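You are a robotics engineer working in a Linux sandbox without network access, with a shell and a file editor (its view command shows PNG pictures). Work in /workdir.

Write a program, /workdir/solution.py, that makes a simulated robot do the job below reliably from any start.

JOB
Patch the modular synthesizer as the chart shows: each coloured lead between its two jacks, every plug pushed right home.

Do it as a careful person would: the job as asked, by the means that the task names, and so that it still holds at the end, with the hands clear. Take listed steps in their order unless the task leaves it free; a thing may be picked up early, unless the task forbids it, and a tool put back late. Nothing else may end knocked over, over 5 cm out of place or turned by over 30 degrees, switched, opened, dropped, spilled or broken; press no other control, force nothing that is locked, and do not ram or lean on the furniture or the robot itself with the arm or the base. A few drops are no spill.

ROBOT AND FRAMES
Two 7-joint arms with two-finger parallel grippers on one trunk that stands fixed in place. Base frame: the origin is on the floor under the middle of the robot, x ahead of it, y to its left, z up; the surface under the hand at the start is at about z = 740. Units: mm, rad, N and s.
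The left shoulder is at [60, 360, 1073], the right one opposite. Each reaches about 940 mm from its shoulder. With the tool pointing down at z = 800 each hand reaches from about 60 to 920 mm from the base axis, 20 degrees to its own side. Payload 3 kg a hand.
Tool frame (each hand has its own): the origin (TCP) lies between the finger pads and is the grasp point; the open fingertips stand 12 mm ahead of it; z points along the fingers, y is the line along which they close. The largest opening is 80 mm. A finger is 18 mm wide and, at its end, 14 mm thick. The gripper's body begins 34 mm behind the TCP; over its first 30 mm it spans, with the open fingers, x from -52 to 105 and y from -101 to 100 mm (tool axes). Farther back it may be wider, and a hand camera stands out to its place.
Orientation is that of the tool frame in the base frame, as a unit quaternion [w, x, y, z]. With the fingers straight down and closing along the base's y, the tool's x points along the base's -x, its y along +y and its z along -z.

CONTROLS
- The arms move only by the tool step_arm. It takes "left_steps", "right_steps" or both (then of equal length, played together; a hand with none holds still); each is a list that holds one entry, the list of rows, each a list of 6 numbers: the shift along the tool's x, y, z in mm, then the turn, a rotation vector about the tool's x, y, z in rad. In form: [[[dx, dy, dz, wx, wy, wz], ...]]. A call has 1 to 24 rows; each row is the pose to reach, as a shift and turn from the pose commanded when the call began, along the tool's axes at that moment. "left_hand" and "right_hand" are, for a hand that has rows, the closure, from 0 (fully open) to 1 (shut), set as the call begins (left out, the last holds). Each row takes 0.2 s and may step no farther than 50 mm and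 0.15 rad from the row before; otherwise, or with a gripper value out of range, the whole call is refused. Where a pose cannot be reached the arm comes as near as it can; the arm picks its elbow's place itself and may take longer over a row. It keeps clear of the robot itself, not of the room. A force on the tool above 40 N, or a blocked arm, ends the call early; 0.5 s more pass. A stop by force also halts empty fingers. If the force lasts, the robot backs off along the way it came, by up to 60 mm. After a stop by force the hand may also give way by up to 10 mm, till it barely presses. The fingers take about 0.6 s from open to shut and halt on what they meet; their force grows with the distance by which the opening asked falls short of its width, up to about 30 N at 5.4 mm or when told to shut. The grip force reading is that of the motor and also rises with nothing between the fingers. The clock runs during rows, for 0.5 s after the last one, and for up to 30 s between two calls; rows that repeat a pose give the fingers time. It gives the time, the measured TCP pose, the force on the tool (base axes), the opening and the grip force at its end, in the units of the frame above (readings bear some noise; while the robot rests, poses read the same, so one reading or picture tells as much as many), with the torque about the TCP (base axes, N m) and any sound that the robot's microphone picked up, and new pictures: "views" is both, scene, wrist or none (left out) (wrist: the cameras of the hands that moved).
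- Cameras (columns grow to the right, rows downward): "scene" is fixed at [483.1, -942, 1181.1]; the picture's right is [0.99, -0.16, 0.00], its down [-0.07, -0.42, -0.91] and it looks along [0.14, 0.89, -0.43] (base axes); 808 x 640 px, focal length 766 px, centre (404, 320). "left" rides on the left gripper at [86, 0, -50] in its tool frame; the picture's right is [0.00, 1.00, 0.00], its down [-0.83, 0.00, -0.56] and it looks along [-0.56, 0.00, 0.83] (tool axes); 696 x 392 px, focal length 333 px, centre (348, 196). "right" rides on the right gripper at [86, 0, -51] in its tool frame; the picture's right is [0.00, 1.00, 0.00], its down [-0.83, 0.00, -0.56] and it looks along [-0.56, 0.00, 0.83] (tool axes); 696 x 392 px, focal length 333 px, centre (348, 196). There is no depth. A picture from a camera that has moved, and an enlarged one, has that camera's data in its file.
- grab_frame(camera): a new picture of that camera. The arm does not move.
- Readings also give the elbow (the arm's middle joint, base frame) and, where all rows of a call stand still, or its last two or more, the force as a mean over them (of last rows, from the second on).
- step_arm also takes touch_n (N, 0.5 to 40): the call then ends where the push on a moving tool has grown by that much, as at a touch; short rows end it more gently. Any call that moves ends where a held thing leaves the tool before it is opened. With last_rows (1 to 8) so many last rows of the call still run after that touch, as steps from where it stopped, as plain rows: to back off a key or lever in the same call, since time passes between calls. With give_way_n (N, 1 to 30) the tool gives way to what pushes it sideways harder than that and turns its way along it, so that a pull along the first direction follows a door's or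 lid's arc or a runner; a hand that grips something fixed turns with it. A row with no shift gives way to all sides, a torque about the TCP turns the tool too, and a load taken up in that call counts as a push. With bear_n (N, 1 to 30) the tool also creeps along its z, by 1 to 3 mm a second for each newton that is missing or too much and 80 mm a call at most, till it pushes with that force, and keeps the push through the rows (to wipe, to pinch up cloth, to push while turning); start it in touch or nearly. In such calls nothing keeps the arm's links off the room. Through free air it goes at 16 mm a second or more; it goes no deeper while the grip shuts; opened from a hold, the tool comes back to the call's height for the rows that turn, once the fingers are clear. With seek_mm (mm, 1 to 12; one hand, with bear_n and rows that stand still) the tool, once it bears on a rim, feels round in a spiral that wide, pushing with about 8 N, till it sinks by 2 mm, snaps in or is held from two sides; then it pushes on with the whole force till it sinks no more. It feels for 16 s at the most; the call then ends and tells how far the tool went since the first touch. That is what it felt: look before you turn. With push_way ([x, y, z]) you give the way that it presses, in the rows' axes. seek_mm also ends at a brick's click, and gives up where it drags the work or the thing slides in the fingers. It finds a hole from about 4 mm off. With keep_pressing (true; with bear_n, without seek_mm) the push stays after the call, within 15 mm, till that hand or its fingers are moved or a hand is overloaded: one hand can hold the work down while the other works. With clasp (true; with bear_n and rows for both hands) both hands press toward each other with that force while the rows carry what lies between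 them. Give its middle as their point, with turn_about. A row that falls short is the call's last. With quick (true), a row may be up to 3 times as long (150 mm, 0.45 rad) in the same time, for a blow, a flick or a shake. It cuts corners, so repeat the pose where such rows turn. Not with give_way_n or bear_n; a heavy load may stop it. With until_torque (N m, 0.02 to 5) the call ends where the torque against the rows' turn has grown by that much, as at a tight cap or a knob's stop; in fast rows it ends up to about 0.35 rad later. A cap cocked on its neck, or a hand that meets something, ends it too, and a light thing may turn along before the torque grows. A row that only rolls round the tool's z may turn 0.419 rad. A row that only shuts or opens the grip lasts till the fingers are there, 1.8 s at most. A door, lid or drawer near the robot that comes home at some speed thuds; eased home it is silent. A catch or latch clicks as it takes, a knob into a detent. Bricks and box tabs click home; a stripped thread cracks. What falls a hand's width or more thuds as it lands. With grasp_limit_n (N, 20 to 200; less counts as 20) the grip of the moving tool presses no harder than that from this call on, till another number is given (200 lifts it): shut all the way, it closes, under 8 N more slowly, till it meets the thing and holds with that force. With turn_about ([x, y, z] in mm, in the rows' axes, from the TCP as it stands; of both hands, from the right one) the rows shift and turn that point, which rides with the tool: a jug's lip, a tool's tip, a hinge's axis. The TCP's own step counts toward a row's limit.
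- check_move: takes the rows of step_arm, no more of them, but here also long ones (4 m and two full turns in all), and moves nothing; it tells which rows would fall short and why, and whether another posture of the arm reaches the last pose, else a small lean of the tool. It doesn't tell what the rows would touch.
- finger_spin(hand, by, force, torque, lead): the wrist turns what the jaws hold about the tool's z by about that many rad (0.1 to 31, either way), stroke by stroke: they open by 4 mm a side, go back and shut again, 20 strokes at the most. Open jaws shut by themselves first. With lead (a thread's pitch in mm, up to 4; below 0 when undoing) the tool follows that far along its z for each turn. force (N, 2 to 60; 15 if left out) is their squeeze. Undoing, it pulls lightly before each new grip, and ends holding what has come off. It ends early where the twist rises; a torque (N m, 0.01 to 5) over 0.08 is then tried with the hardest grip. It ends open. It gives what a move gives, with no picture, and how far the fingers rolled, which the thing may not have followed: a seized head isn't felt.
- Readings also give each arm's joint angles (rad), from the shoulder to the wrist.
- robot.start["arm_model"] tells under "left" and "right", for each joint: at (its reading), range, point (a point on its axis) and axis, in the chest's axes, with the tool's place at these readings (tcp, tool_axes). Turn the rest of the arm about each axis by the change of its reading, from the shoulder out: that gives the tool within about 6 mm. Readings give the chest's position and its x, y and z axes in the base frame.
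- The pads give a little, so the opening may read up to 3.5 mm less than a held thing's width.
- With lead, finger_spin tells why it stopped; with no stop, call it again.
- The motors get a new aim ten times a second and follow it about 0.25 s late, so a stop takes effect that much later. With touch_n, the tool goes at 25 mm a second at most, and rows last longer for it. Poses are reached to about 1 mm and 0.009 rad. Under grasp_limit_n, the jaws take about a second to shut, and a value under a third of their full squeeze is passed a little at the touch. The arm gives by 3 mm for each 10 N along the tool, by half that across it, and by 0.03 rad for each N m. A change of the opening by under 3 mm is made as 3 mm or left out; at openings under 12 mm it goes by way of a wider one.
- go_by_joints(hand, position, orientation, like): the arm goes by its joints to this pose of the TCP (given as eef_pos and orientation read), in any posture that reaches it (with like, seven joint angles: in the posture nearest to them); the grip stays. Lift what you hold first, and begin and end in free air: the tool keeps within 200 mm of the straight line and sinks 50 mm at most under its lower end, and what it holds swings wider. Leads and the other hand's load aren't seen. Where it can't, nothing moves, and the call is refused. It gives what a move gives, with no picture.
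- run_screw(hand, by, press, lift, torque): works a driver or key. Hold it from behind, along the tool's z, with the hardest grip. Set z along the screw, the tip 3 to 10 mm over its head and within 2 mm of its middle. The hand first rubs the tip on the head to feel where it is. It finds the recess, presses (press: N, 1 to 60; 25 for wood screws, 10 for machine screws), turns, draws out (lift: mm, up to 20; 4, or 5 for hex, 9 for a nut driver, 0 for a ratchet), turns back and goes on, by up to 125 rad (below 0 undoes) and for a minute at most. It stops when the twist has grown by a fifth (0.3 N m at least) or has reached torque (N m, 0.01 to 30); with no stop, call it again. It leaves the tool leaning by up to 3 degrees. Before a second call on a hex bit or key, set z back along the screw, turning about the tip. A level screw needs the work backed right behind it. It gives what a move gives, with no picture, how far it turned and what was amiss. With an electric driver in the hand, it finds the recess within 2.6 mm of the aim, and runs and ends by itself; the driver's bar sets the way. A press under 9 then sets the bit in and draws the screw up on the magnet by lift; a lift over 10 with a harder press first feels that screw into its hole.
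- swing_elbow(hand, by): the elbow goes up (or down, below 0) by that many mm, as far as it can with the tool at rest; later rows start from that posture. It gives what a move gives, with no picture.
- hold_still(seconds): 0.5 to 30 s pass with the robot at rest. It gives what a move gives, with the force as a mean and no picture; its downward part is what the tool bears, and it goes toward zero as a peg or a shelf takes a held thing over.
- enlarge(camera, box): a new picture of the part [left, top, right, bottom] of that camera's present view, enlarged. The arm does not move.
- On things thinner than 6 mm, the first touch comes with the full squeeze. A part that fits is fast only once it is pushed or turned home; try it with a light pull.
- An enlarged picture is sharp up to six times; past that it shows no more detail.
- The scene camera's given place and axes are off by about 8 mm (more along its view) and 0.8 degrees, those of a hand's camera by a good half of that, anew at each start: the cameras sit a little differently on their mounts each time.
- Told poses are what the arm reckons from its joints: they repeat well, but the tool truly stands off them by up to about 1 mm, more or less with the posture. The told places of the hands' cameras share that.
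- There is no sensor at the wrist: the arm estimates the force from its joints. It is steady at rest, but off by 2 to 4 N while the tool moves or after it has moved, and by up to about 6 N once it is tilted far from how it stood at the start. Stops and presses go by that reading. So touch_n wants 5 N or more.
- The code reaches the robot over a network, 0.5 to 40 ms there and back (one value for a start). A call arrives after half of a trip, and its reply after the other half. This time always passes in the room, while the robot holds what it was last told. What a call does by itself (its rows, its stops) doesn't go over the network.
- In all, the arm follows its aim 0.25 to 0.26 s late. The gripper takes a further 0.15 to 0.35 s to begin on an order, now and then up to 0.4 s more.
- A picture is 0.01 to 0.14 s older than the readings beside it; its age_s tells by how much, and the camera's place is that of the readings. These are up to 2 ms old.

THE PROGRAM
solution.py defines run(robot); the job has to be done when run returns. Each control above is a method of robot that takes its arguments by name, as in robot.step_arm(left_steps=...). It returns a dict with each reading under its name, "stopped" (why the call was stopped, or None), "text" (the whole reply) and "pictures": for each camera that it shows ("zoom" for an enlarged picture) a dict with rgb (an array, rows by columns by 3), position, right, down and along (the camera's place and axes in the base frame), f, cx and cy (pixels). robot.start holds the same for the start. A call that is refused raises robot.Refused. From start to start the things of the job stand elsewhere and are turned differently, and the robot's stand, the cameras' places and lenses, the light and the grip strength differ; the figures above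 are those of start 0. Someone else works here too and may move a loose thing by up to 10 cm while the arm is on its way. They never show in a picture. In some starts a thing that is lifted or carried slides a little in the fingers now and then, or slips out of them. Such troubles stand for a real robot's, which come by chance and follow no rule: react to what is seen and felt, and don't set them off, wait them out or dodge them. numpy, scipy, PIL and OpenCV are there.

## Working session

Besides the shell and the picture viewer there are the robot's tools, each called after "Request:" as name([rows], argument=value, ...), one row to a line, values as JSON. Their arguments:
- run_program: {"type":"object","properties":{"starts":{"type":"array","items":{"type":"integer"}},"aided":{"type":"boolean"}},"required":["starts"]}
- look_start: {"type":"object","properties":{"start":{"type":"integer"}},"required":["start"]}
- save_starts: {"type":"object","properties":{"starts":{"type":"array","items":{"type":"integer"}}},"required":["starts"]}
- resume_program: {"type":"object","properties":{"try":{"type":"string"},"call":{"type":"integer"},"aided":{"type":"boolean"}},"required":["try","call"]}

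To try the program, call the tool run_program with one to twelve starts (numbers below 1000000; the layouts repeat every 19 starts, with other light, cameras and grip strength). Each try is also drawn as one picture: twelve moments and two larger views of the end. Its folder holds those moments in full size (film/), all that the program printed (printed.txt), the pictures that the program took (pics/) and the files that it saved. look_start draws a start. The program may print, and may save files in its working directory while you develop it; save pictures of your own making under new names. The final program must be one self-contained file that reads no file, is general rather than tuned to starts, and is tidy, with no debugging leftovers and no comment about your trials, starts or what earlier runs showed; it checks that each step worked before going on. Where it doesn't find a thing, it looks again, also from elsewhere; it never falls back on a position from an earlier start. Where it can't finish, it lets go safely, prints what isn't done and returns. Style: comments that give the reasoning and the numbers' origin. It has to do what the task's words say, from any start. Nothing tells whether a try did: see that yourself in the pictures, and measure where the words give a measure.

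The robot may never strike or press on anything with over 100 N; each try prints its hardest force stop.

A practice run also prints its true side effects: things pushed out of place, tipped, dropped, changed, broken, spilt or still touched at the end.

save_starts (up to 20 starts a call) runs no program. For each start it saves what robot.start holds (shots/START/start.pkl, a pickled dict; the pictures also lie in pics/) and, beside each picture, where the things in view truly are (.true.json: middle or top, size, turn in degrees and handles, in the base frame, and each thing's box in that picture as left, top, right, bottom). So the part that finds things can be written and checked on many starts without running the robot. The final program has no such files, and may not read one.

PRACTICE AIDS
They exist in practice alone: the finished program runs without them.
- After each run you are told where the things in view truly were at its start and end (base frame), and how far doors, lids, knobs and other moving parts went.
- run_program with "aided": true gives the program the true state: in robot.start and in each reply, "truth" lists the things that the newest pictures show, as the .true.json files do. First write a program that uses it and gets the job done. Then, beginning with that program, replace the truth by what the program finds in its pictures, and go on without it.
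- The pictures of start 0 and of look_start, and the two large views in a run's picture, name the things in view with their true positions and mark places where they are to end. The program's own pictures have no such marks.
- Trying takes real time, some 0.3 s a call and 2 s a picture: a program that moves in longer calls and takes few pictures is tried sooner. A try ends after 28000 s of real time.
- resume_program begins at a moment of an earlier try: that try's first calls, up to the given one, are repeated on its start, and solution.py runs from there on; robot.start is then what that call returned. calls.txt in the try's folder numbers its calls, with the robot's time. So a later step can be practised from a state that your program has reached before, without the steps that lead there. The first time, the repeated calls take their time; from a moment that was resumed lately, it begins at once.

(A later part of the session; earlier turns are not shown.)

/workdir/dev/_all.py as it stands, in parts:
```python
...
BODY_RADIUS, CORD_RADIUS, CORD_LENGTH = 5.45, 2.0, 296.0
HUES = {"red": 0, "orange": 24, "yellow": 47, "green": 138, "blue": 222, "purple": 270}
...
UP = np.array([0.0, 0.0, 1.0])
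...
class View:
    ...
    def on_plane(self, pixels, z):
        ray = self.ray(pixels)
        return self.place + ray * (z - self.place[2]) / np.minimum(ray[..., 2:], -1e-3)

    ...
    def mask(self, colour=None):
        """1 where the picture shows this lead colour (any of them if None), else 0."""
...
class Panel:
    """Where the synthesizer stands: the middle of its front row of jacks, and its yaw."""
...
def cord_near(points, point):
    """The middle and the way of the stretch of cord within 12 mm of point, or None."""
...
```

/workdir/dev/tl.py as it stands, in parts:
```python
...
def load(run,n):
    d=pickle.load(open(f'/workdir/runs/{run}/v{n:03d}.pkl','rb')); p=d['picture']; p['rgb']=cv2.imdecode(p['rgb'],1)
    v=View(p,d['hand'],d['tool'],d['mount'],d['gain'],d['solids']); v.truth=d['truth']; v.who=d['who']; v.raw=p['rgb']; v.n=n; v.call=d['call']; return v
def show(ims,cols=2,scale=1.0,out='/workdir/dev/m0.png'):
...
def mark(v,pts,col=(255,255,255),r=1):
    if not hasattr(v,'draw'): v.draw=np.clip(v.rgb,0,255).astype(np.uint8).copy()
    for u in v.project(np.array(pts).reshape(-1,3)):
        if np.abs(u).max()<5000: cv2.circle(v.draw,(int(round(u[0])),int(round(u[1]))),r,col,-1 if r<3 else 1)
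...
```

```bash
cd /workdir; sed -n '1785,1802p;1848,1885p' runs/024_start48/log.txt | cut -c1-170; cat runs/024_start48/printed.txt; ls runs/024_start48 | grep -v "^v\|^s" 
```

```text
    c1396 t=2071.9 unwind R p=[ 429.6 -469.8 1150.1] F=[ 1.7  0.6 -0.5] op=0.0 q=[-0.5 -0.4  0.2  2.3  0.   1.5 -0.3] ey=-312 {'hand': 'right'}  
    c1397 t=2075.4 reach_over L p=[705.5 117.3 942.4] F=[-0.8  2.  -0.1] op=22.0 q=[ 0.1  0.5  0.3  1.7 -0.3  0.9 -1.1] ey=313 {'left_hand': 0.72}  
    c1398 t=2078.9 reach_over L p=[711.5  82.9 962. ] F=[0.8 1.7 1.4] op=22.0 q=[-0.1  0.6  0.6  1.7 -0.5  0.9 -2.4] ey=329 {'left_hand': 0.72}  
    c1399 t=2080.9 reach_over L p=[742.3  83.1 872.3] F=[-0.5  1.8  0.3] op=22.0 q=[ 0.   0.8  0.5  1.5 -0.6  0.8 -2.4] ey=319   
    c1400 t=2082.6 press_home L p=[742.   82.7 834.8] F=[1.2 0.2 2.3] op=18.9 q=[ 0.   0.9  0.5  1.3 -0.5  1.  -2.5] ey=314 {'left_hand': 0.76}  
    c1401 t=2084.1 press_home L p=[741.8  82.7 834.8] F=[ 1.  -0.2  2.2] op=5.6 q=[ 0.   0.9  0.5  1.3 -0.5  1.  -2.5] ey=315 {'left_hand': 1.0}  
    c1402 t=2085.1 press L p=[741.9  82.5 834.8] F=[-0.5  0.6  7.5] op=5.6 q=[ 0.   0.9  0.5  1.3 -0.5  1.  -2.5] ey=314   
    c1403 t=2086.0 press L p=[742.2  82.3 834.8] F=[ 0.4  0.8 12.2] op=5.6 q=[ 0.   0.9  0.5  1.4 -0.5  1.  -2.5] ey=314   
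    c1404 t=2086.9 press L p=[742.4  82.2 834.8] F=[-0.9  1.4 15.6] op=5.6 q=[ 0.   0.9  0.5  1.3 -0.5  1.  -2.5] ey=314   
    c1405 t=2087.9 press L p=[742.2  82.4 834.8] F=[-0.1 -0.1 16.4] op=5.6 q=[ 0.   0.9  0.5  1.4 -0.5  1.  -2.5] ey=315   
    c1406 t=2088.8 press L p=[742.3  82.2 834.8] F=[-0.9  1.3 19.8] op=5.6 q=[ 0.   0.9  0.5  1.4 -0.5  1.  -2.5] ey=314   
    c1407 t=2089.7 press L p=[742.4  82.2 834.8] F=[-1.5  0.3 21.4] op=5.6 q=[ 0.   0.9  0.5  1.4 -0.5  1.  -2.5] ey=315   
    c1408 t=2090.7 press L p=[742.3  82.2 834.8] F=[-1.1  0.6 23.9] op=5.6 q=[ 0.   0.9  0.5  1.4 -0.5  0.9 -2.5] ey=315   
    c1409 t=2091.6 press L p=[742.4  82.2 834.7] F=[-1.6  0.8 25.5] op=5.6 q=[ 0.   0.9  0.5  1.4 -0.5  0.9 -2.5] ey=315   
    c1410 t=2092.5 press L p=[742.2  82.2 834.7] F=[-0.7  0.9 27.9] op=5.6 q=[ 0.   0.9  0.5  1.4 -0.5  0.9 -2.5] ey=315   
    c1411 t=2093.5 press L p=[742.2  82.2 834.5] F=[-1.2  1.1 29.2] op=5.9 q=[ 0.   0.9  0.5  1.4 -0.5  0.9 -2.5] ey=315   
    c1412 t=2094.4 press L p=[741.8  82.4 833.5] F=[ 0.6  1.1 29.7] op=5.9 q=[ 0.   0.9  0.5  1.4 -0.5  0.9 -2.5] ey=315   
    c1413 t=2095.3 press L p=[741.5  82.5 832. ] F=[ 0.7  0.4 30.6] op=6.2 q=[ 0.   0.9  0.5  1.4 -0.5  0.9 -2.5] ey=315   
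    check 8 purple 0.95 [-0.1 -0.1 -1. ] 1.0
    c1441 t=2126.1 unwind R p=[ 429.6 -469.7 1150.7] F=[0.7 0.4 0.8] op=0.0 q=[-0.5 -0.5  0.2  2.3  0.   1.5 -0.3] ey=-312 {'hand': 'right'}  
    c1442 t=2129.6 reach_over L p=[704.8 117.2 941.9] F=[2.4 2.4 0.6] op=22.0 q=[ 0.1  0.5  0.3  1.7 -0.3  0.9 -1.1] ey=313 {'left_hand': 0.72}  
    c1443 t=2133.2 reach_over L p=[712.1  83.2 963. ] F=[-0.6  1.1  0.5] op=22.0 q=[-0.1  0.6  0.6  1.7 -0.5  0.9 -2.4] ey=330 {'left_hand': 0.72}  
    c1444 t=2135.1 reach_over L p=[741.1  82.7 871.7] F=[-0.7  2.2  3.7] op=22.0 q=[ 0.   0.8  0.5  1.5 -0.6  0.8 -2.4] ey=320   
    c1445 t=2136.8 press_home L p=[743.   83.2 835.3] F=[-0.8  1.8  2.6] op=18.9 q=[ 0.   1.   0.5  1.3 -0.5  1.  -2.5] ey=314 {'left_hand': 0.76}  
    c1446 t=2138.2 press_home L p=[742.8  83.  835.5] F=[-0.7  1.5  2.7] op=5.6 q=[ 0.   1.   0.5  1.3 -0.5  1.  -2.5] ey=314 {'left_hand': 1.0}  
    c1447 t=2139.1 press L p=[742.9  82.9 835.5] F=[-2.5  2.2  7.4] op=5.6 q=[ 0.   1.   0.5  1.3 -0.5  1.  -2.5] ey=314   
    c1448 t=2140.1 press L p=[743.3  82.7 835.5] F=[-3.   2.  13.7] op=5.6 q=[ 0.   1.   0.5  1.3 -0.5  1.  -2.5] ey=314   
    c1449 t=2141.0 press L p=[743.4  82.4 835.4] F=[-3.3  2.6 14.6] op=5.6 q=[ 0.   1.   0.5  1.3 -0.5  1.  -2.5] ey=313   
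    c1450 t=2141.9 press L p=[743.3  82.5 835.4] F=[-2.6  1.5 17.4] op=5.6 q=[ 0.   1.   0.5  1.3 -0.5  1.  -2.5] ey=314   
    c1451 t=2142.8 press L p=[743.4  82.5 835.4] F=[-3.1  1.6 19.1] op=5.6 q=[ 0.   1.   0.5  1.3 -0.5  1.  -2.5] ey=314   
    c1452 t=2143.8 press L p=[743.   82.5 835.3] F=[-1.5  2.  20.1] op=5.6 q=[ 0.   1.   0.5  1.3 -0.5  1.  -2.5] ey=314   
    c1453 t=2144.7 press L p=[742.9  82.5 835.3] F=[-2.   2.6 23.2] op=5.6 q=[ 0.   1.   0.5  1.3 -0.5  1.  -2.5] ey=314   
    c1454 t=2145.6 press L p=[742.9  82.4 835.2] F=[-2.5  2.7 25. ] op=5.6 q=[ 0.   1.   0.5  1.3 -0.5  1.  -2.5] ey=314   
    c1455 t=2146.6 press L p=[743.2  82.1 835.1] F=[-3.5  3.  28.3] op=5.6 q=[ 0.   1.   0.5  1.3 -0.5  1.  -2.5] ey=314   
    c1456 t=2147.5 press L p=[743.3  82.2 834.6] F=[-1.5  2.6 29.3] op=5.6 q=[ 0.   1.   0.5  1.3 -0.5  1.  -2.5] ey=314   
    c1457 t=2148.4 press L p=[743.3  82.1 832.9] F=[-1.2  3.  29.4] op=6.2 q=[ 0.   1.   0.5  1.3 -0.5  1.  -2.5] ey=314   
    c1458 t=2149.4 press L p=[743.1  82.6 832.1] F=[-2.   1.  29.3] op=6.2 q=[ 0.   1.   0.5  1.3 -0.5  1.  -2.5] ey=314   
    c1459 t=2150.4 press L p=[743.4  83.1 829.3] F=[-1.6  1.6  1.5] op=6.5 q=[ 0.   1.   0.5  1.4 -0.5  0.9 -2.5] ey=314  ['heard: snap'] stopped in row 2 (left hand): th
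    c1460 t=2151.6 press_home L p=[743.7  83.3 830.1] F=[-0.7  2.9  2. ] op=19.2 q=[ 0.   1.   0.5  1.4 -0.5  0.9 -2.5] ey=314 {'left_hand': 0.76}  
NOTE home ['heard: snap']
    c1461 t=2153.1 rise L p=[743.8  82.5 873.6] F=[ 1.  -0.3  0.3] op=19.5 q=[ 0.   0.9  0.5  1.4 -0.5  1.  -2.5] ey=317   
    c1462 t=2154.8 rise L p=[744.4  84.2 987.8] F=[-1.8  1.7  2.4] op=19.5 q=[-0.   0.8  0.6  1.3 -0.4  1.2 -2.6] ey=318   
    c1463 t=2158.4 look_from L p=[770.  114.2 954.8] F=[0.6 1.  1.7] op=0.0 q=[-0.   0.8  0.6  1.3 -0.4  1.1 -2.6] ey=328 {'left_hand': 1.0, 'right_hand': 1.0}  
    c1463 t=2158.4 look_from R p=[ 603.7 -311.5 1036.5] F=[-0.2  1.1 -1.1] op=0.0 q=[-0.2  0.1  0.3  2.1 -0.   1.  -1.4] ey=-356 {'left_hand': 1.0, 'right_hand': 1.0}  
    c1464 t=2161.9 look_from L p=[797.  144.1 922.3] F=[0.5 2.4 1.8] op=0.0 q=[-0.1  0.9  0.5  1.2 -0.5  1.1 -2.7] ey=335 {'left_hand': 1.0, 'right_hand': 1.0}  
    c1464 t=2161.9 look_from R p=[ 775.6 -154.8  922. ] F=[0.  0.6 0.6] op=0.0 q=[-0.1  0.8  0.5  1.4 -0.4  1.  -2.6] ey=-338 {'left_hand': 1.0, 'right_hand': 1.0}  
    v430 left check_plugs f=333
    v431 right check_plugs f=333
    v432 left check_plugs f=1537
    check 5 red 0.74 [-0.   0.  -0.7] 1.0
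    v433 left check_plugs f=1390
    check 7 orange 0.75 [-0.1  0.1 -1. ] 0.64
    v434 left check_plugs f=1405
    check 2 yellow 1.0 [ 0.   0.1 -0.9] 1.0
    v435 left check_plugs f=1405
    check 3 yellow 1.0 [-0.   0.1 -1.3] 1.0
All leads are patched.
seated 12
calls.txt
film
film.png
log.txt
pics
printed.txt
```

```bash
cd /workdir; sed -n '1867p' runs/024_start48/log.txt; for n in 361 399 921 983 1045 1108 1172 1234 1297 1359 1421 1486 1553 1616 1679 1742 1806; do sed -n "$((n-4)),$((n-3))p" runs/024_start48/log.txt | sed 's/q=\[[^]]*\]//' | cut -c1-200; done; grep -h -i "hardest" runs/024_start48/*.txt | head; grep -n "1459\b" runs/024_start48/calls.txt | cut -c1-400
```

```text
    c1459 t=2150.4 press L p=[743.4  83.1 829.3] F=[-1.6  1.6  1.5] op=6.5 q=[ 0.   1.   0.5  1.4 -0.5  0.9 -2.5] ey=314  ['heard: snap'] stopped in row 2 (left hand): the force on the tool passed its limit at 42 N (the readings are from after the stop); the commanded
    c313 t=522.2 press L p=[741.8  82.2 832.3] F=[-1.3  1.5 29.4] op=6.2  ey=314   
    c314 t=523.1 press L p=[741.5  82.6 831.3] F=[-0.7  4.  29.5] op=6.5  ey=314   
    c344 t=558.9 press L p=[743.2  82.3 835. ] F=[-3.8  2.1 31.5] op=5.6  ey=314   
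    c345 t=559.8 press L p=[743.1  82.3 835. ] F=[-2.6  2.1 33.9] op=5.6  ey=315   
    c794 t=1335.8 press L p=[741.8  82.2 831.4] F=[-3.8  2.3 33.4] op=6.2  ey=336   
    c795 t=1336.7 press L p=[741.8  82.2 831.3] F=[-4.3  2.5 35.5] op=6.2  ey=336   
    c837 t=1389.5 press L p=[742.9  82.5 835.5] F=[-1.6  1.8 29.4] op=5.0  ey=334   
    c838 t=1390.5 press L p=[742.9  82.5 835.4] F=[-1.9  1.7 31.1] op=5.3  ey=334   
    c880 t=1442.8 press L p=[742.6  82.  835.5] F=[-1.6  1.5 31.4] op=5.3  ey=332   
    c881 t=1443.7 press L p=[742.6  81.9 835.4] F=[-2.1  1.7 33.1] op=5.3  ey=332   
    c924 t=1496.6 press L p=[742.4  82.  835.3] F=[-0.4  0.4 30.7] op=5.3  ey=332   
    c925 t=1497.6 press L p=[742.4  82.  835.3] F=[-0.9  0.6 32.5] op=5.3  ey=332   
    c969 t=1552.4 press L p=[742.6  82.3 831.5] F=[-2.5  2.3 30.2] op=6.5  ey=330   
    c970 t=1553.3 press L p=[742.6  82.3 831.3] F=[-3.   2.6 31.6] op=6.5  ey=330   
    c1012 t=1605.5 press L p=[743.   81.9 835.3] F=[-4.4  0.4 28. ] op=5.6  ey=329   
    c1013 t=1606.4 press L p=[742.8  81.9 835.2] F=[-3.4  0.4 29.9] op=5.6  ey=330   
    c1056 t=1659.4 press L p=[742.5  82.1 835.2] F=[-2.2  1.1 30.3] op=5.6  ey=331   
    c1057 t=1660.4 press L p=[742.4  82.1 835.1] F=[-1.5  1.1 32.5] op=5.6  ey=332   
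    c1099 t=1713.3 press L p=[742.6  82.3 835.5] F=[-2.8 -0.6 30.2] op=5.6  ey=327   
    c1100 t=1714.2 press L p=[742.6  82.2 835.3] F=[-3.6 -0.1 33.3] op=5.6  ey=327   
    c1142 t=1766.4 press L p=[744.3  82.1 835.3] F=[-1.3  2.8 30.4] op=5.6  ey=324   
    c1143 t=1767.4 press L p=[744.2  82.1 835.3] F=[ 0.4  2.5 32.1] op=5.6  ey=324   
    c1188 t=1821.7 press L p=[742.8  82.3 831.6] F=[-0.2  1.5 29.6] op=6.5  ey=325   
    c1189 t=1822.6 press L p=[743.1  82.2 831.3] F=[-0.9  1.9 31.4] op=6.5  ey=325   
    c1236 t=1879.4 press L p=[742.5  83.3 831.2] F=[-0.4 -0.1 31.8] op=6.5  ey=323   
    c1237 t=1880.3 press L p=[742.5  83.3 831.1] F=[-1.3  0.2 34. ] op=6.5  ey=323   
    c1280 t=1933.3 press L p=[743.7  82.  835.2] F=[-2.4  0.6 31. ] op=5.6  ey=322   
    c1281 t=1934.2 press L p=[743.8  81.9 835.1] F=[-3.1  0.8 32.9] op=5.6  ey=322   
    c1324 t=1986.6 press L p=[742.4  82.7 835.3] F=[-0.7  1.3 29.5] op=5.6  ey=319   
    c1325 t=1987.5 press L p=[742.4  82.8 835.3] F=[-1.   0.  31.1] op=5.6  ey=319   
    c1368 t=2041.0 press L p=[742.5  82.2 835.1] F=[-3.   0.5 29.7] op=5.6  ey=318   
    c1369 t=2041.9 press L p=[742.2  82.  834.9] F=[-1.6  0.7 31.4] op=5.6  ey=318   
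    c1413 t=2095.3 press L p=[741.5  82.5 832. ] F=[ 0.7  0.4 30.6] op=6.2  ey=315   
    c1414 t=2096.3 press L p=[742.   82.8 831.3] F=[-1.8  1.  32.9] op=6.5  ey=315   
894:894 1459.2 s enlarge
895:895 1459.8 s enlarge
1459:1459 2150.4 s step_arm
```

```bash
cd /workdir; ls -d runs/03[2-4]*; for d in runs/032* runs/033*; do echo $d; sed 's/q=\[[^]]*\]//' $d/log.txt | grep -v "^    v" | cut -c1-200 | tail -42; done
```

```text
runs/032_start48
runs/033_start48
runs/034_start48
runs/032_start48
    c4 t=567.9 reach_over L p=[712.4  83.1 962.8] F=[-0.6  0.2  1.8] op=22.6  ey=329 {'left_hand': 0.72}  
    c5 t=569.8 reach_over L p=[741.6  82.3 872.5] F=[-1.6  0.9  2.7] op=22.6  ey=319   
    c6 t=571.5 _patch L p=[742.3  83.2 836.1] F=[-1.3  1.1  2.2] op=19.5  ey=315 {'left_hand': 0.76}  
    c7 t=572.7 _patch L p=[742.4  83.2 835.4] F=[-1.1  1.3  1.9] op=5.6  ey=315 {'left_hand': 1.0}  
    c8 t=573.6 press L p=[742.4  83.3 835.4] F=[-2.9  1.   6.3] op=5.6  ey=315   
    c9 t=574.5 press L p=[742.9  83.1 835.4] F=[-3.1  1.1 11.7] op=5.6  ey=315   
    c10 t=575.5 press L p=[742.8  82.9 835.2] F=[-3.5  2.7 13.7] op=5.6  ey=315   
    c11 t=576.4 press L p=[742.7  83.  835.2] F=[-3.2  2.  16.6] op=5.6  ey=315   
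    c12 t=577.3 press L p=[742.8  83.  835.2] F=[-3.6  2.2 18.2] op=5.6  ey=315   
    c13 t=579.9 _patch L p=[743.   82.9 835. ] F=[-4.   1.7 17.8] op=5.6  ey=315   
    c14 t=582.4 _patch L p=[742.8  83.  834.8] F=[-3.6  2.  18. ] op=5.6  ey=315   
    c15 t=583.3 press L p=[742.4  82.9 834.7] F=[-3.4  2.1 19.8] op=5.6  ey=316   
    c16 t=584.3 press L p=[742.4  82.9 834.7] F=[-3.9  2.7 23. ] op=5.6  ey=316   
    c17 t=586.8 _patch L p=[742.2  82.8 834.9] F=[-3.8  2.  22.9] op=5.6  ey=316   
    c18 t=589.3 _patch L p=[742.3  82.8 834.6] F=[-4.4  1.4 23.2] op=5.6  ey=315   
    c19 t=590.3 press L p=[742.3  82.8 834.5] F=[-4.8  2.3 26.5] op=5.6  ey=315   
    c20 t=591.2 press L p=[742.   82.9 834.5] F=[-3.1  2.  27.3] op=5.6  ey=316   
    c21 t=592.1 press L p=[741.9  83.  834.5] F=[-3.8  1.  30.5] op=5.6  ey=316   
    c22 t=594.7 _patch L p=[742.1  83.  833.8] F=[-3.   0.  28.9] op=5.9  ey=316   
    c23 t=597.2 _patch L p=[742.   83.  833.4] F=[-1.4 -0.4 27. ] op=5.9  ey=316   
    c24 t=598.9 relax L p=[742.2  83.3 833.6] F=[-1.7  0.4  0.5] op=5.9  ey=315   
    c25 t=601.0 _patch L p=[742.5  83.2 834.9] F=[-2.4  2.2  2.1] op=18.9  ey=315 {'left_hand': 0.76}  
    c26 t=602.5 rise L p=[742.3  83.5 879.4] F=[-1.3  0.9 -0.5] op=18.9  ey=318   
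    c27 t=604.2 rise L p=[742.4  82.8 987.7] F=[-0.9  2.2  0.4] op=18.9  ey=318   
END seated [1, 5, 6, 12, 15] real 125 s
runs/033_start48
    c4 t=567.9 reach_over L p=[712.   83.1 962.6] F=[-0.5  0.2  1.7] op=22.6  ey=329 {'left_hand': 0.72}  
    c5 t=569.8 reach_over L p=[742.4  82.4 872.4] F=[-1.9  0.8  2.7] op=22.6  ey=319   
    c6 t=571.5 _patch L p=[742.   83.8 836.2] F=[-1.8  1.2  2.4] op=19.5  ey=314 {'left_hand': 0.76}  
    c7 t=572.9 _patch L p=[741.8  83.5 836.6] F=[-2.1  0.6  2.1] op=5.3  ey=315 {'left_hand': 1.0}  
    c9 t=573.8 press L p=[742.   83.3 836.6] F=[-3.7  1.6  8.3] op=5.3  ey=314   
    c10 t=574.8 press L p=[742.4  82.9 836.4] F=[-3.9  1.9 12.7] op=5.3  ey=314   
    c11 t=575.7 press L p=[742.5  83.  836.4] F=[-4.4  0.8 14.2] op=5.3  ey=314   
    c12 t=576.6 press L p=[742.4  82.8 836.4] F=[-3.6  1.8 17.1] op=5.3  ey=314   
    c13 t=577.6 press L p=[742.4  82.6 836.3] F=[-3.8  1.7 18.6] op=5.3  ey=314   
    c14 t=578.5 press L p=[742.1  82.7 836.3] F=[-3.   1.  21.6] op=5.3  ey=315   
    c15 t=579.4 press L p=[742.1  82.7 836.3] F=[-3.3  1.1 23.2] op=5.3  ey=315   
    c16 t=580.4 press L p=[742.2  82.4 836.1] F=[-4.1  1.2 26.4] op=5.3  ey=315   
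    c17 t=581.3 press L p=[742.   82.4 836. ] F=[-3.   1.4 27.6] op=5.3  ey=315   
    c18 t=582.2 press L p=[742.1  82.4 836. ] F=[-3.3  1.6 29.2] op=5.3  ey=315   
    c19 t=583.1 press L p=[742.4  82.2 835.3] F=[-4.7  2.1 32. ] op=5.6  ey=315   
    c21 t=584.1 press L p=[742.3  82.2 835.3] F=[-3.4  1.9 34. ] op=5.6  ey=315   
    c23 t=585.1 press L p=[742.3  82.2 835.2] F=[-3.9  2.2 35.6] op=5.6  ey=315   
    c25 t=586.1 press L p=[742.   82.2 835.1] F=[-2.1  1.8 36.4] op=5.6  ey=315   
    c26 t=587.2 press L p=[741.9  83.  832. ] F=[-2.2  1.4  4.3] op=6.5  ey=315   stopped in row 2 (left hand): the force on the tool passed its limit at 46 N (the readings are from after the stop); t
    c28 t=588.1 press L p=[742.1  83.  832. ] F=[-4.   2.3 10.7] op=6.5  ey=315   
    c29 t=589.1 press L p=[742.   82.9 832. ] F=[-3.1  2.3 13.4] op=6.5  ey=316   
    c30 t=590.0 press L p=[742.1  82.9 832. ] F=[-3.4  2.3 15.2] op=6.5  ey=316   
    c31 t=590.9 press L p=[742.1  82.9 832. ] F=[-2.7  1.  18. ] op=6.2  ey=316   
    c32 t=591.9 press L p=[742.1  82.8 832. ] F=[-2.8  2.  19.3] op=6.2  ey=316   
    c33 t=592.8 press L p=[742.2  82.8 832. ] F=[-3.5  1.4 20.9] op=6.2  ey=316   
    c34 t=593.7 press L p=[742.3  82.7 831.7] F=[-4.4  1.6 24.2] op=6.2  ey=316   
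    c35 t=594.7 press L p=[742.1  82.6 831.6] F=[-3.2  1.7 25.3] op=6.2  ey=316   
    c36 t=595.6 press L p=[742.2  82.5 831.6] F=[-4.3  2.2 28.8] op=6.2  ey=316   
    c37 t=596.5 press L p=[741.9  82.5 831.5] F=[-3.3  1.7 29.9] op=6.2  ey=316   
    c38 t=597.5 press L p=[741.9  82.5 831.5] F=[-4.2  2.2 33.2] op=6.2  ey=316   
    c39 t=598.4 press L p=[741.9  82.4 831.4] F=[-4.7  2.6 35. ] op=6.2  ey=316   
    c40 t=599.3 press L p=[741.9  82.5 831.4] F=[-4.1  2.6 37.8] op=6.5  ey=316   
    c41 t=600.3 press L p=[741.8  82.6 831.3] F=[-4.4  1.5 39.3] op=6.5  ey=317   
    c42 t=601.0 press L p=[742.4  82.7 831.9] F=[-3.4  2.2  6.6] op=6.5  ey=317   stopped in row 2 (left hand): the force on the tool passed its limit at 40 N (the readings are from after the stop); t
    c43 t=602.8 _patch L p=[742.3  82.9 832.3] F=[-0.6  0.8  2. ] op=19.2  ey=317 {'left_hand': 0.76}  
    c45 t=604.4 rise L p=[742.1  82.6 875.3] F=[-1.2  1.1  0.7] op=19.5  ey=320   
    c46 t=606.1 rise L p=[743.1  83.1 987.6] F=[-1.8  1.6  0. ] op=19.5  ey=322   
END seated [1, 5, 6, 12, 15] real 135 s
```

```bash
cd /workdir; sed -n '362,402p' runs/024_start48/log.txt | sed 's/q=\[[^]]*\]//' | cut -c1-150 | grep -v " press L"; cat src/e_plug.py | sed -n 1,200p
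```

```text
    c317 t=526.9 rise L p=[742.1  81.9 876.9] F=[-1.8  1.7 -0.7] op=19.5  ey=316   
    c318 t=528.7 rise L p=[742.4  83.4 986.6] F=[0.3 1.3 1.1] op=19.5  ey=317   
    c320 t=532.3 look_from L p=[769.2 114.7 955.2] F=[-2.3  0.3  1.9] op=0.0  ey=327 {'left_hand': 1.0, 'right_hand': 1.0}  
    c320 t=532.3 look_from R p=[ 603.7 -312.4 1035.9] F=[1.  0.3 0.8] op=0.0  ey=-357 {'left_hand': 1.0, 'right_hand': 1.0}  
    c321 t=535.8 look_from L p=[797.2 144.1 922. ] F=[-0.5  0.6  2.3] op=0.0  ey=336 {'left_hand': 1.0, 'right_hand': 1.0}  
    c321 t=535.8 look_from R p=[ 776.  -154.3  923.2] F=[-1.4  1.1  0.6] op=0.0  ey=-339 {'left_hand': 1.0, 'right_hand': 1.0}  
    v064 left check_plugs f=333
    v065 right check_plugs f=333
    v066 left check_plugs f=1537
    check 5 red 0.96 [ 0.1 -0.2  4.1] 1.0
    v067 left check_plugs f=1547
    check 1 green 0.98 [-0.1 -0.6 -0.5] 1.0
    v068 left check_plugs f=1538
    check 6 green 0.7 [ 0.1 -0.2  0.1] 1.0
    v069 right check_plugs f=1634
    check 12 blue 1.0 [ 0.   0.1 -0.5] 1.0
    v070 right check_plugs f=1646
    check 15 blue 0.96 [-0.   0.1 -0.8] 1.0
    c329 t=542.1 unwind R p=[ 429.8 -469.7 1150.1] F=[1.4 0.5 1.3] op=0.0  ey=-312 {'hand': 'right'}  
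    c330 t=543.6 reach_over L p=[711.4  83.5 961.9] F=[-0.7  0.2  0.7] op=22.0  ey=329 {'left_hand': 0.72}  
    c331 t=545.7 reach_over L p=[742.1  82.9 872.2] F=[-2.5  2.1  1. ] op=22.0  ey=319   
    c332 t=547.5 press_home L p=[743.4  84.1 836.1] F=[-0.6  1.2  1.7] op=18.9  ey=314 {'left_hand': 0.76}  
    c333 t=548.6 press_home L p=[743.3  83.9 836. ] F=[0.  0.4 1.2] op=5.3  ey=314 {'left_hand': 1.0}  
    c346 t=560.7 relax L p=[743.1  82.8 835.4] F=[-1.6  1.5  2.1] op=5.6  ey=313   
    c347 t=562.0 press_home L p=[743.   81.6 835.3] F=[-1.6  1.9  0.2] op=19.5  ey=313 {'left_hand': 0.76}  
NOTE home ['heard: snap']
    c348 t=563.6 rise L p=[743.2  81.6 880.5] F=[-1.3  0.8  1.5] op=19.5  ey=316   
    c349 t=565.3 rise L p=[743.1  82.3 986.9] F=[-0.7  1.5  1.6] op=19.5  ey=316   
== round 6 after call 349, real 1487 s, cpu 50 s, seated [1, 5, 6, 12, 15]


# ---------------------------------------------------------------------------- plugs

class Plug:
    """A plug's pose: the middle of its body's front face and the way its pin points."""

    def __init__(self, front, way, match=1.0):
        self.front, self.way, self.match = np.array(front, float), unit(way), match

    @property
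    def tip(self):
        return self.front + PIN * self.way

    @property
    def middle(self):
        return self.front - BODY / 2 * self.way

    def seen_from(self, tool):
        return Plug((self.front - tool[0]) @ tool[1], self.way @ tool[1], self.match)

    def carried_by(self, tool):
        return Plug(tool[0] + tool[1] @ self.front, tool[1] @ self.way, self.match)


def outline(eye, plug):
    """Points on a plug's coloured outline as seen from eye, and their outward normals.

    The pin is bare metal and hardly shows against table or panel, so it is left out.
    """
    sight = unit(plug.middle - eye)
    side = unit(np.cross(plug.way, sight))
    ahead = unit(plug.way - (plug.way @ sight) * sight)
    rim = np.cross(plug.way, side)
    rim *= np.sign(rim @ ahead + 1e-9)
    slant = abs(plug.way @ sight)
    rings = [(back, BODY_RADIUS) for back in np.arange(1.5, BODY - 1, 1.5)]
    hidden = 1.5 + 4.0 * slant / np.sqrt(1.001 - slant ** 2)  # of the sleeve, by the body's edge
    rings += [(BODY + back, 3.7 - 0.13 * back) for back in np.arange(hidden, SLEEVE - 0.9, 1.5)]
    points = [plug.front - back * plug.way + sign * radius * side
              for back, radius in rings for sign in (-1, 1)]
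    normals = [sign * side for _ in rings for sign in (-1, 1)]
    for share in (0.1, 0.3, 0.45, 0.55, 0.65, 0.75, 0.82):
        rest = np.sqrt(1 - share ** 2)
        for sign in (-1, 1):
            spoke = BODY_RADIUS * (sign * share * side + rest * rim)
            normal = unit(sign * share * slant * side + rest * ahead)
            if share > 0.4 or plug.way @ sight > 0:  # else the pin is in front of the rim
                points.append(plug.front + spoke)
                normals.append(normal)
            if share > 0.7:  # the shoulder, beside the sleeve
                points.append(plug.front - BODY * plug.way - spoke)
                normals.append(-normal)
    return np.array(points), np.array(normals)


def find_edges(view, colour, points, normals, reach):
    """How far along each normal (mm) the colour ends, nearest to the point; NaN if it doesn't."""
    pixel = np.linalg.norm(points[0] - view.place) / view.f
    step = pixel / 2
    offsets = np.arange(-np.ceil(reach / step) - 8, np.ceil(reach / step) + 9) * step
    lines = points[:, None] + normals[:, None] * offsets[:, None]
    inside = cv2.blur(view.sample(view.mask(colour), lines), (5, 1))
    ends = (inside[:, :-1] >= 0.5) & (inside[:, 1:] < 0.5) & (np.abs(offsets[1:]) <= reach + pixel)
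    end = np.where(ends, np.abs(offsets[1:]), np.inf).argmin(1)
    # The mask's border moves with blur and shade; the steepest change beside it does not.
    channels = [view.sample(np.ascontiguousarray(view.rgb[..., k]), lines) for k in range(3)]
    change = cv2.GaussianBlur(np.linalg.norm(np.diff(channels, axis=2), axis=0), (7, 1), 1.5)
    beside = np.abs(np.arange(change.shape[1]) - end[:, None]) <= 3
    weight = np.where(beside, change, 0) ** 4 + beside * 1e-9
    found = weight @ (offsets[1:] - step / 2) / weight.sum(1)
    return np.where(ends.any(1), found, np.nan)


def fit_plug(views, colour, guess, doubts, reach=4.0):
    """Fit a plug to its outline in the views, starting from guess.

    doubts(plug) gives what else is known about it, as errors in standard deviations. The result's
    match is the share of the outline in sight that lies on an edge of the colour.
    """
    across = np.linalg.svd(guess.way[None])[2][1:]

    def posed(x):
        return Plug(guess.front + x[:3], guess.way + x[3:5] / 20 @ across)

    x, match = np.zeros(5), 0.0
    for reach in (reach, reach, reach / 2, reach / 2, 1.0, 0.7):
        plug, edges, in_sight = posed(x), [], 0
        for view in views:
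            points, normals = outline(view.place, plug)
            shown = view.shows(points + normals)
            in_sight += shown.sum()
            offsets = find_edges(view, colour, points, normals, reach)
            used = shown & np.isfinite(offsets)
            arms = points[used] - plug.front
            edges.append((arms, normals[used], offsets[used]))
        arms, normals, offsets = (np.concatenate(part) for part in zip(*edges))
        if len(offsets) < 8:
            return Plug(guess.front, guess.way, 0.0)

        def misses(x):
            moved = posed(x)
            swing = np.cross(plug.way, moved.way)
            shifts = moved.front - plug.front + np.cross(swing, arms)
            return (shifts * normals).sum(1) - offsets

        scale = max(reach / 3, 0.2)
        # The last term holds a plug whose ends are out of sight, and so could slide for ever.
        x = least_squares(lambda x: np.concatenate(
            [np.arctan(misses(x) / scale) * scale / 0.3, doubts(posed(x)), x / 30]), x).x
        match = (np.abs(misses(x)) < 0.6).sum() / max(in_sight, 1)
    return Plug(posed(x).front, posed(x).way, match)


def lying_at(z):
    """What is known of a plug that lies on a top at z: it may have one end on a cord."""
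    return lambda plug: [(plug.front[2] - z - BODY_RADIUS) / 1.5, plug.way[2] / 0.06]


def fit_standing(view, colour, jack):
    """The plug that stands in the jack at this place; only its height is open."""
    def doubts(plug):
        return [*(plug.front - jack) / [0.3, 0.3, 20.0], *plug.way[:2] / 0.03]

    return max((fit_plug([view], colour, Plug(jack + proud * UP, -UP), doubts, 3.0)
                for proud in (0, 4, 8)), key=lambda plug: plug.match)


def find_plugs(view, colour, z):
    """The plugs of this colour that lie on a top at z, the best match first."""
    corners = view.on_plane([[0, 0], [695, 0], [0, 391], [695, 391]], z)
    low, high = np.clip([corners.min(0), corners.max(0)], [200, -620, z], [1000, 620, z])
    if min(high[:2] - low[:2]) < 30:
        return []
    points = grid((low[0], high[0]), (low[1], high[1]), z + BODY_RADIUS)
    mask = view.mask(colour)
    thick = cv2.blur(view.sample(mask, points), (7, 7))
    count, labels = cv2.connectedComponents(np.uint8(thick > 0.85))
    plugs = []
    for label in range(1, count):
        blob = points[labels == label]
        if not 8 < len(blob) < 900:
            continue
        shifts = grid((-9, 10), (-9, 10), 0, 1.5).reshape(-1, 1, 3)
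        best = (0.0, None)
        for angle in range(0, 360, 8):
            plug = Plug(blob.mean(0) + BODY / 2 * level(angle), level(angle))
            edge, normals = outline(view.place, plug)
            cord = plug.front - np.arange(BODY, BODY + SLEEVE + 6, 2.0)[:, None] * plug.way
            step = (view.sample(mask, edge - 1.8 * normals + shifts)
                    * (1 - view.sample(mask, edge + 1.8 * normals + shifts))).mean(1)
            scores = step * (0.4 + 0.6 * view.sample(mask, cord + shifts).mean(1))
            if scores.max() > best[0]:
                best = (scores.max(), Plug(plug.front + shifts[scores.argmax(), 0], plug.way))
        if best[0] > 0.55:
            plug = fit_plug([view], colour, best[1], lying_at(z), 2.0)
            plugs.append(Plug(plug.front, plug.way, best[0]))
    return sorted(plugs, key=lambda plug: -plug.match)


def locate_plug(views, colour, expected, floor):
    """The plug that is about where expected, from two views side by side; None if there is none.

    Mostly it lies flat on the floor, but a curled cord can tip it or hold it up in the air.
    """
    def anyhow(plug):
        return [(plug.front[2] - floor - BODY_RADIUS) / 20, plug.way[2] / 0.5]

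    best = (0.45, None)
    for height, view in itertools.product((0, 12, 24, 36, 48), views):
        for guess in find_plugs(view, colour, floor + height):
            off = np.linalg.norm((guess.front - expected.front)[:2])
            if off > 20 + height or guess.way @ expected.way < 0.5:
                continue
            tipped = [Plug(guess.front, guess.way + slope * UP) for slope in (0, -0.35, 0.35, -0.8)]
            # A free fit can bend to the pictures, so it has to match better than a flat one.
            fits = [(0.1, fit_plug(views, colour, plug, anyhow)) for plug in tipped]
            if height == 0:
                fits.append((0.0, fit_plug(views, colour, guess, lying_at(floor), 2.0)))
            for handicap, plug in fits:
                score = plug.match - handicap - off / 200
                if plug.front[2] > floor and score > best[0]:
                    best = (score, plug)
        if best[0] > 0.7:
            break
    return best[1]
```

```bash
cd /workdir; cat src/g_scene.py; sed -n 1,60p src/c_panel.py
```

```text
# ---------------------------------------------------------------------------- the loose leads

class Scene:
    """What views from above show of the leads: the places each covers, and its lying plugs."""

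    def __init__(self, views, panel, begun):
        self.views, self.panel, self.begun = views, panel, begun
        self.on_table, self.on_panel, self._plugs = {}, {}, {}
        for colour in HUES:
            low, high = [], []
            for view in views:
                pixels = np.argwhere(view.mask(colour))[:, ::-1]
                rays = np.array([view.on_plane(pixels, z) for z in
                                 np.linspace(panel.table + CORD_RADIUS, panel.z + CORD_RADIUS, 6)])
                gaps = panel.distance(rays)
                low.append(rays[0][(gaps.min(0) > 3) & panel.in_work_area(rays[0])])
                high.append(rays[-1][gaps[-1] < -16])  # inside the cheeks, which are brown
            self.on_table[colour], self.on_panel[colour] = np.vstack(low), np.vstack(high)

    def plugs(self, colour):
        """The lead's plugs that lie on the table or the panel, each as it fits best in a view."""
        if colour not in self._plugs:
            panel, distinct = self.panel, []
            found = [plug for view in self.views for plug in find_plugs(view, colour, panel.table)
                     if panel.distance(plug.front) > 0 and panel.in_work_area(plug.front)]
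            if self.lies_on_panel(colour):
                found += [plug for view in self.views for plug in find_plugs(view, colour, panel.z)
                          if panel.distance(plug.front) < -16 and plug.match > 0.75]
            for plug in sorted(found, key=lambda plug: -plug.match):
                if all(np.linalg.norm(plug.middle - known.middle) > 18 for known in distinct):
                    distinct.append(plug)
            self._plugs[colour] = distinct[:2]
        return self._plugs[colour]

    def lies_on_panel(self, colour):
        """Whether a loose lead shows on the panel with 100 pixels, which is 30 mm of cord."""
        return colour not in self.begun and len(self.on_panel[colour]) > 100

    def room(self, colour, points):
        """How near the other leads come to the points; more than 40 mm counts as 40."""
        others = np.vstack([self.on_table[other] for other in HUES if other != colour])
        if len(others) < 5:
            return 40.0
        # The fifth nearest, since single pixels may be grain.
        gaps = cKDTree(others[:, :2]).query(np.atleast_2d(points)[:, :2], 5)[0][:, -1]
        return min(gaps.min(), 40.0)

    def in_own_way(self, colour, grasp):
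        """How surely (0 to 1) another part of the same lead lies under or between the fingers."""
        offsets = self.on_table[colour] - grasp.point
        along, across = np.abs(offsets @ grasp.way), np.abs(offsets @ np.cross(UP, grasp.way))
        # Seen aslant, the part itself looks up to 6 mm wider; a plug's pin shows no colour.
        length, own = (10 + PIN, BODY_RADIUS + 6) if grasp.plug else (10, CORD_RADIUS + 5)
        beside = np.sort(across[(along < length) & (across > own)])
        if colour in self.begun or len(beside) <= 12:  # pixels: 3 mm of cord
            return 0.0
        return np.clip((grasp.opening / 2 + 15 - beside[12]) / 4, 0, 1)

    def curl(self, colour, plug):
        """1 if the lead's other plug lies left of where this one points, -1 if right, else 0."""
        return sum(np.sign(np.cross(plug.way, other.middle - plug.middle)[2])
                   for other in self.plugs(colour) if other is not plug)

    def meets_case(self, colour):
        """Whether the lead comes so close to the case that it may run on underneath."""
        return (self.panel.distance(self.on_table[colour]) < 12).sum() > 3


def find_wall(view, z):
    """The y at which the table ends on the left; a wall stands there, within the elbow's reach."""
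    x = view.place[0]  # the camera looks straight down
    points = grid((x - 100, x + 60), (470, 700), z, 2.0)
    profile = np.median(view.sample(view.brightness(), points), axis=0)
    profile = profile[view.inside(points, 2).all(0)]
    steps = np.abs(profile[4:] - profile[:-4])
    return points[0, steps.argmax() + 2 if steps.max() > 0.1 else len(profile) - 1, 1]


def cord_near(points, point):
    """The middle and the way of the stretch of cord within 12 mm of point, or None."""
    near = points[np.linalg.norm(points - point, axis=1) < 12]
    if len(near) < 12:
        return None
    _, spread, ways = np.linalg.svd(near - near.mean(0), full_matrices=False)
    return (near.mean(0), ways[0]) if spread[0] > 1.8 * spread[1] else None


class Grasp:
    """Fingers down round a point of a lead over a floor; the camera's side then points along way.

    A skew turns the hand away from that. It needs a wider opening, and the closing jaws then turn
    the lead into line. facing is 1 if way points on to the lead's nearer end, else -1.
    """

    def __init__(self, hand, point, way, skew, floor, radius):
        self.hand, self.skew, self.floor = hand, skew, floor
        self.plug, self.back, self.giving, self.by_sleeve = None, None, False, False
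        self.point, self.way = np.array(point, float), unit(at_height(way, 0))
        # The hand leans with a tipped plug, up to where its camera comes near the table.
        slope = np.degrees(np.arcsin(way[2]))
        self.axes = upright(heading(-self.way) + skew, np.clip(slope, -15, 15) * (abs(slope) > 6))
        self.opening = 2 * radius + 9.5 + 22 * np.tan(np.radians(abs(skew)))
        z, lowest = point[2] - radius + FINGERTIP, floor + np.abs(self.axes[2]) @ [9, 0, FINGERTIP]
        self.hovers = z > lowest + 3
        z = z if self.hovers else lowest
        self.place = point + self.axes[:, 2] / self.axes[2, 2] * (z - point[2])

    def footprint(self):
        half = self.opening / 2 + 14
        return self.place + grid((-9, 10), (-half, half + 1), 0, 3).reshape(-1, 3) @ self.axes.T


class PlugGrasp(Grasp):
    """A grasp so far back from a plug's front."""

    def __init__(self, hand, plug, back, facing, skew, floor):
        point = plug.front - back * plug.way
        super().__init__(hand, point, facing * plug.way, skew, floor, BODY_RADIUS)
        self.plug, self.back, self.facing = plug, back, facing
        self.giving = back < BODY / 4  # the rest of the body is left for the other hand
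        self.by_sleeve = back > BODY

    def moved_to(self, plug, skew):
        return PlugGrasp(self.hand, plug, self.back, self.facing, skew, self.floor)


class CordGrasp(Grasp):
    """A grasp round the cord; end is the nearest plug, if one was seen."""

    def __init__(self, hand, point, way, skew, floor, end):
        super().__init__(hand, point, way, skew, floor, CORD_RADIUS)
        self.end, self.facing = end, np.copysign(1, (end.middle - point) @ self.way) if end else 1

    def moved_to(self, plug, skew):
        # Held up to 120 mm from its plug, the cord stays slack and the hand off the case.
        back = min(np.linalg.norm(self.end.front - self.point), 70)
        point = at_height(plug.front - back * plug.way, self.point[2])
        return CordGrasp(self.hand, point, self.facing * plug.way, skew, self.floor, plug)


# ---------------------------------------------------------------------------- the panel

class Panel:
    """Where the synthesizer stands: the middle of its front row of jacks, and its yaw."""

    def __init__(self, origin, yaw):
        self.origin, self.yaw = np.array(origin, float), float(yaw)
        self.axes = turn("z", yaw)
        self.z = self.origin[2]
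        self.table = self.z - CASE_HEIGHT
        self.jacks = self.origin + JACK_XY @ self.axes[:, :2].T

    def local(self, points):
        return (np.asarray(points, float) - self.origin) @ self.axes

    def place(self, local):
        return self.origin + np.asarray(local, float) @ self.axes.T

    def distance(self, points):
        """How far points are from the case, seen from above; below 0 inside it."""
        local = self.local(points)
        x = np.maximum(CASE_X[0] - local[..., 0], local[..., 0] - CASE_X[1])
        y = np.abs(local[..., 1]) - CASE_Y
        return np.hypot(np.maximum(x, 0), np.maximum(y, 0)) + np.minimum(np.maximum(x, y), 0)

    def floor(self, point):
        """The height of the top under a point."""
        return self.z if point[2] > self.z and self.distance(point) < 0 else self.table

    def in_work_area(self, points):
        """Which points are over the table, but not behind the case, where the chart stands."""
        local = self.local(points)
        behind = (local[..., 0] > CASE_X[1] + 20) & (np.abs(local[..., 1]) < CASE_Y + 20)
        return ~behind & (np.abs(points[..., 0] - 600) < 400) & (np.abs(points[..., 1]) < 570)


def find_rings(view, z, x_range, y_range):
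    """The places on the plane z that are dark in a ring and brighter all round it."""
    points = grid(x_range, y_range, z)
    plan = cv2.GaussianBlur(view.sample(view.brightness(), points), (0, 0), 0.7)

    def shifted(offset):
        move = np.float32([[1, 0, -offset[1]], [0, 1, -offset[0]]])
        return cv2.warpAffine(plan, move, plan.shape[::-1])

    steps = [shifted(way * (RING_RADIUS + 1.8)) - shifted(way * (RING_RADIUS - 1.6))
             for way in circle(10)]
    score = np.sort(steps, axis=0)[2] * view.inside(points, 8)  # a label may spoil two ways
    return points[(score > 0.07) & (score >= cv2.dilate(score, np.ones((13, 13))))]


def fit_ring(view, guess, share=0.7):
    """The middle of the ring near guess, from at least that share of its outer edge, or None."""
    ways, radii = circle(48), np.arange(3.6, 9.0, 0.1)
    brightness, coloured = view.brightness(), view.mask()
    middle = np.array(guess, float)
    for _ in range(3):
        points = middle + ways[:, None] * radii[:, None]
```

```bash
cd /workdir/dev; cat > t25.py <<'E'
from tl import *
vs=[load('024_start48',n) for n in (64,66,68,63)]
st=pickle.load(open('/workdir/runs/024_start48/state0349.pkl','rb')); panel=Panel(*st['panel'])
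place=panel.jacks[5]
for v in vs[:2]:
    pts=np.vstack([v.on_plane(np.argwhere(v.mask(c))[:, ::-1], place[2]+CORD_RADIUS) for c in HUES if c!='red'])
    s=cord_near(pts,place+CORD_RADIUS*UP); print(s and (s[0]-place, s[1]))
    if s: mark(v,[s[0],s[0]+10*s[1],place],r=3)
show(vs)
E
python3 t25.py
```

```text
(array([4.33, 1.66, 2.  ]), array([ 0.32, -0.95,  0.  ]))
(array([4.16, 1.65, 2.  ]), array([-0.34,  0.94,  0.  ]))
```

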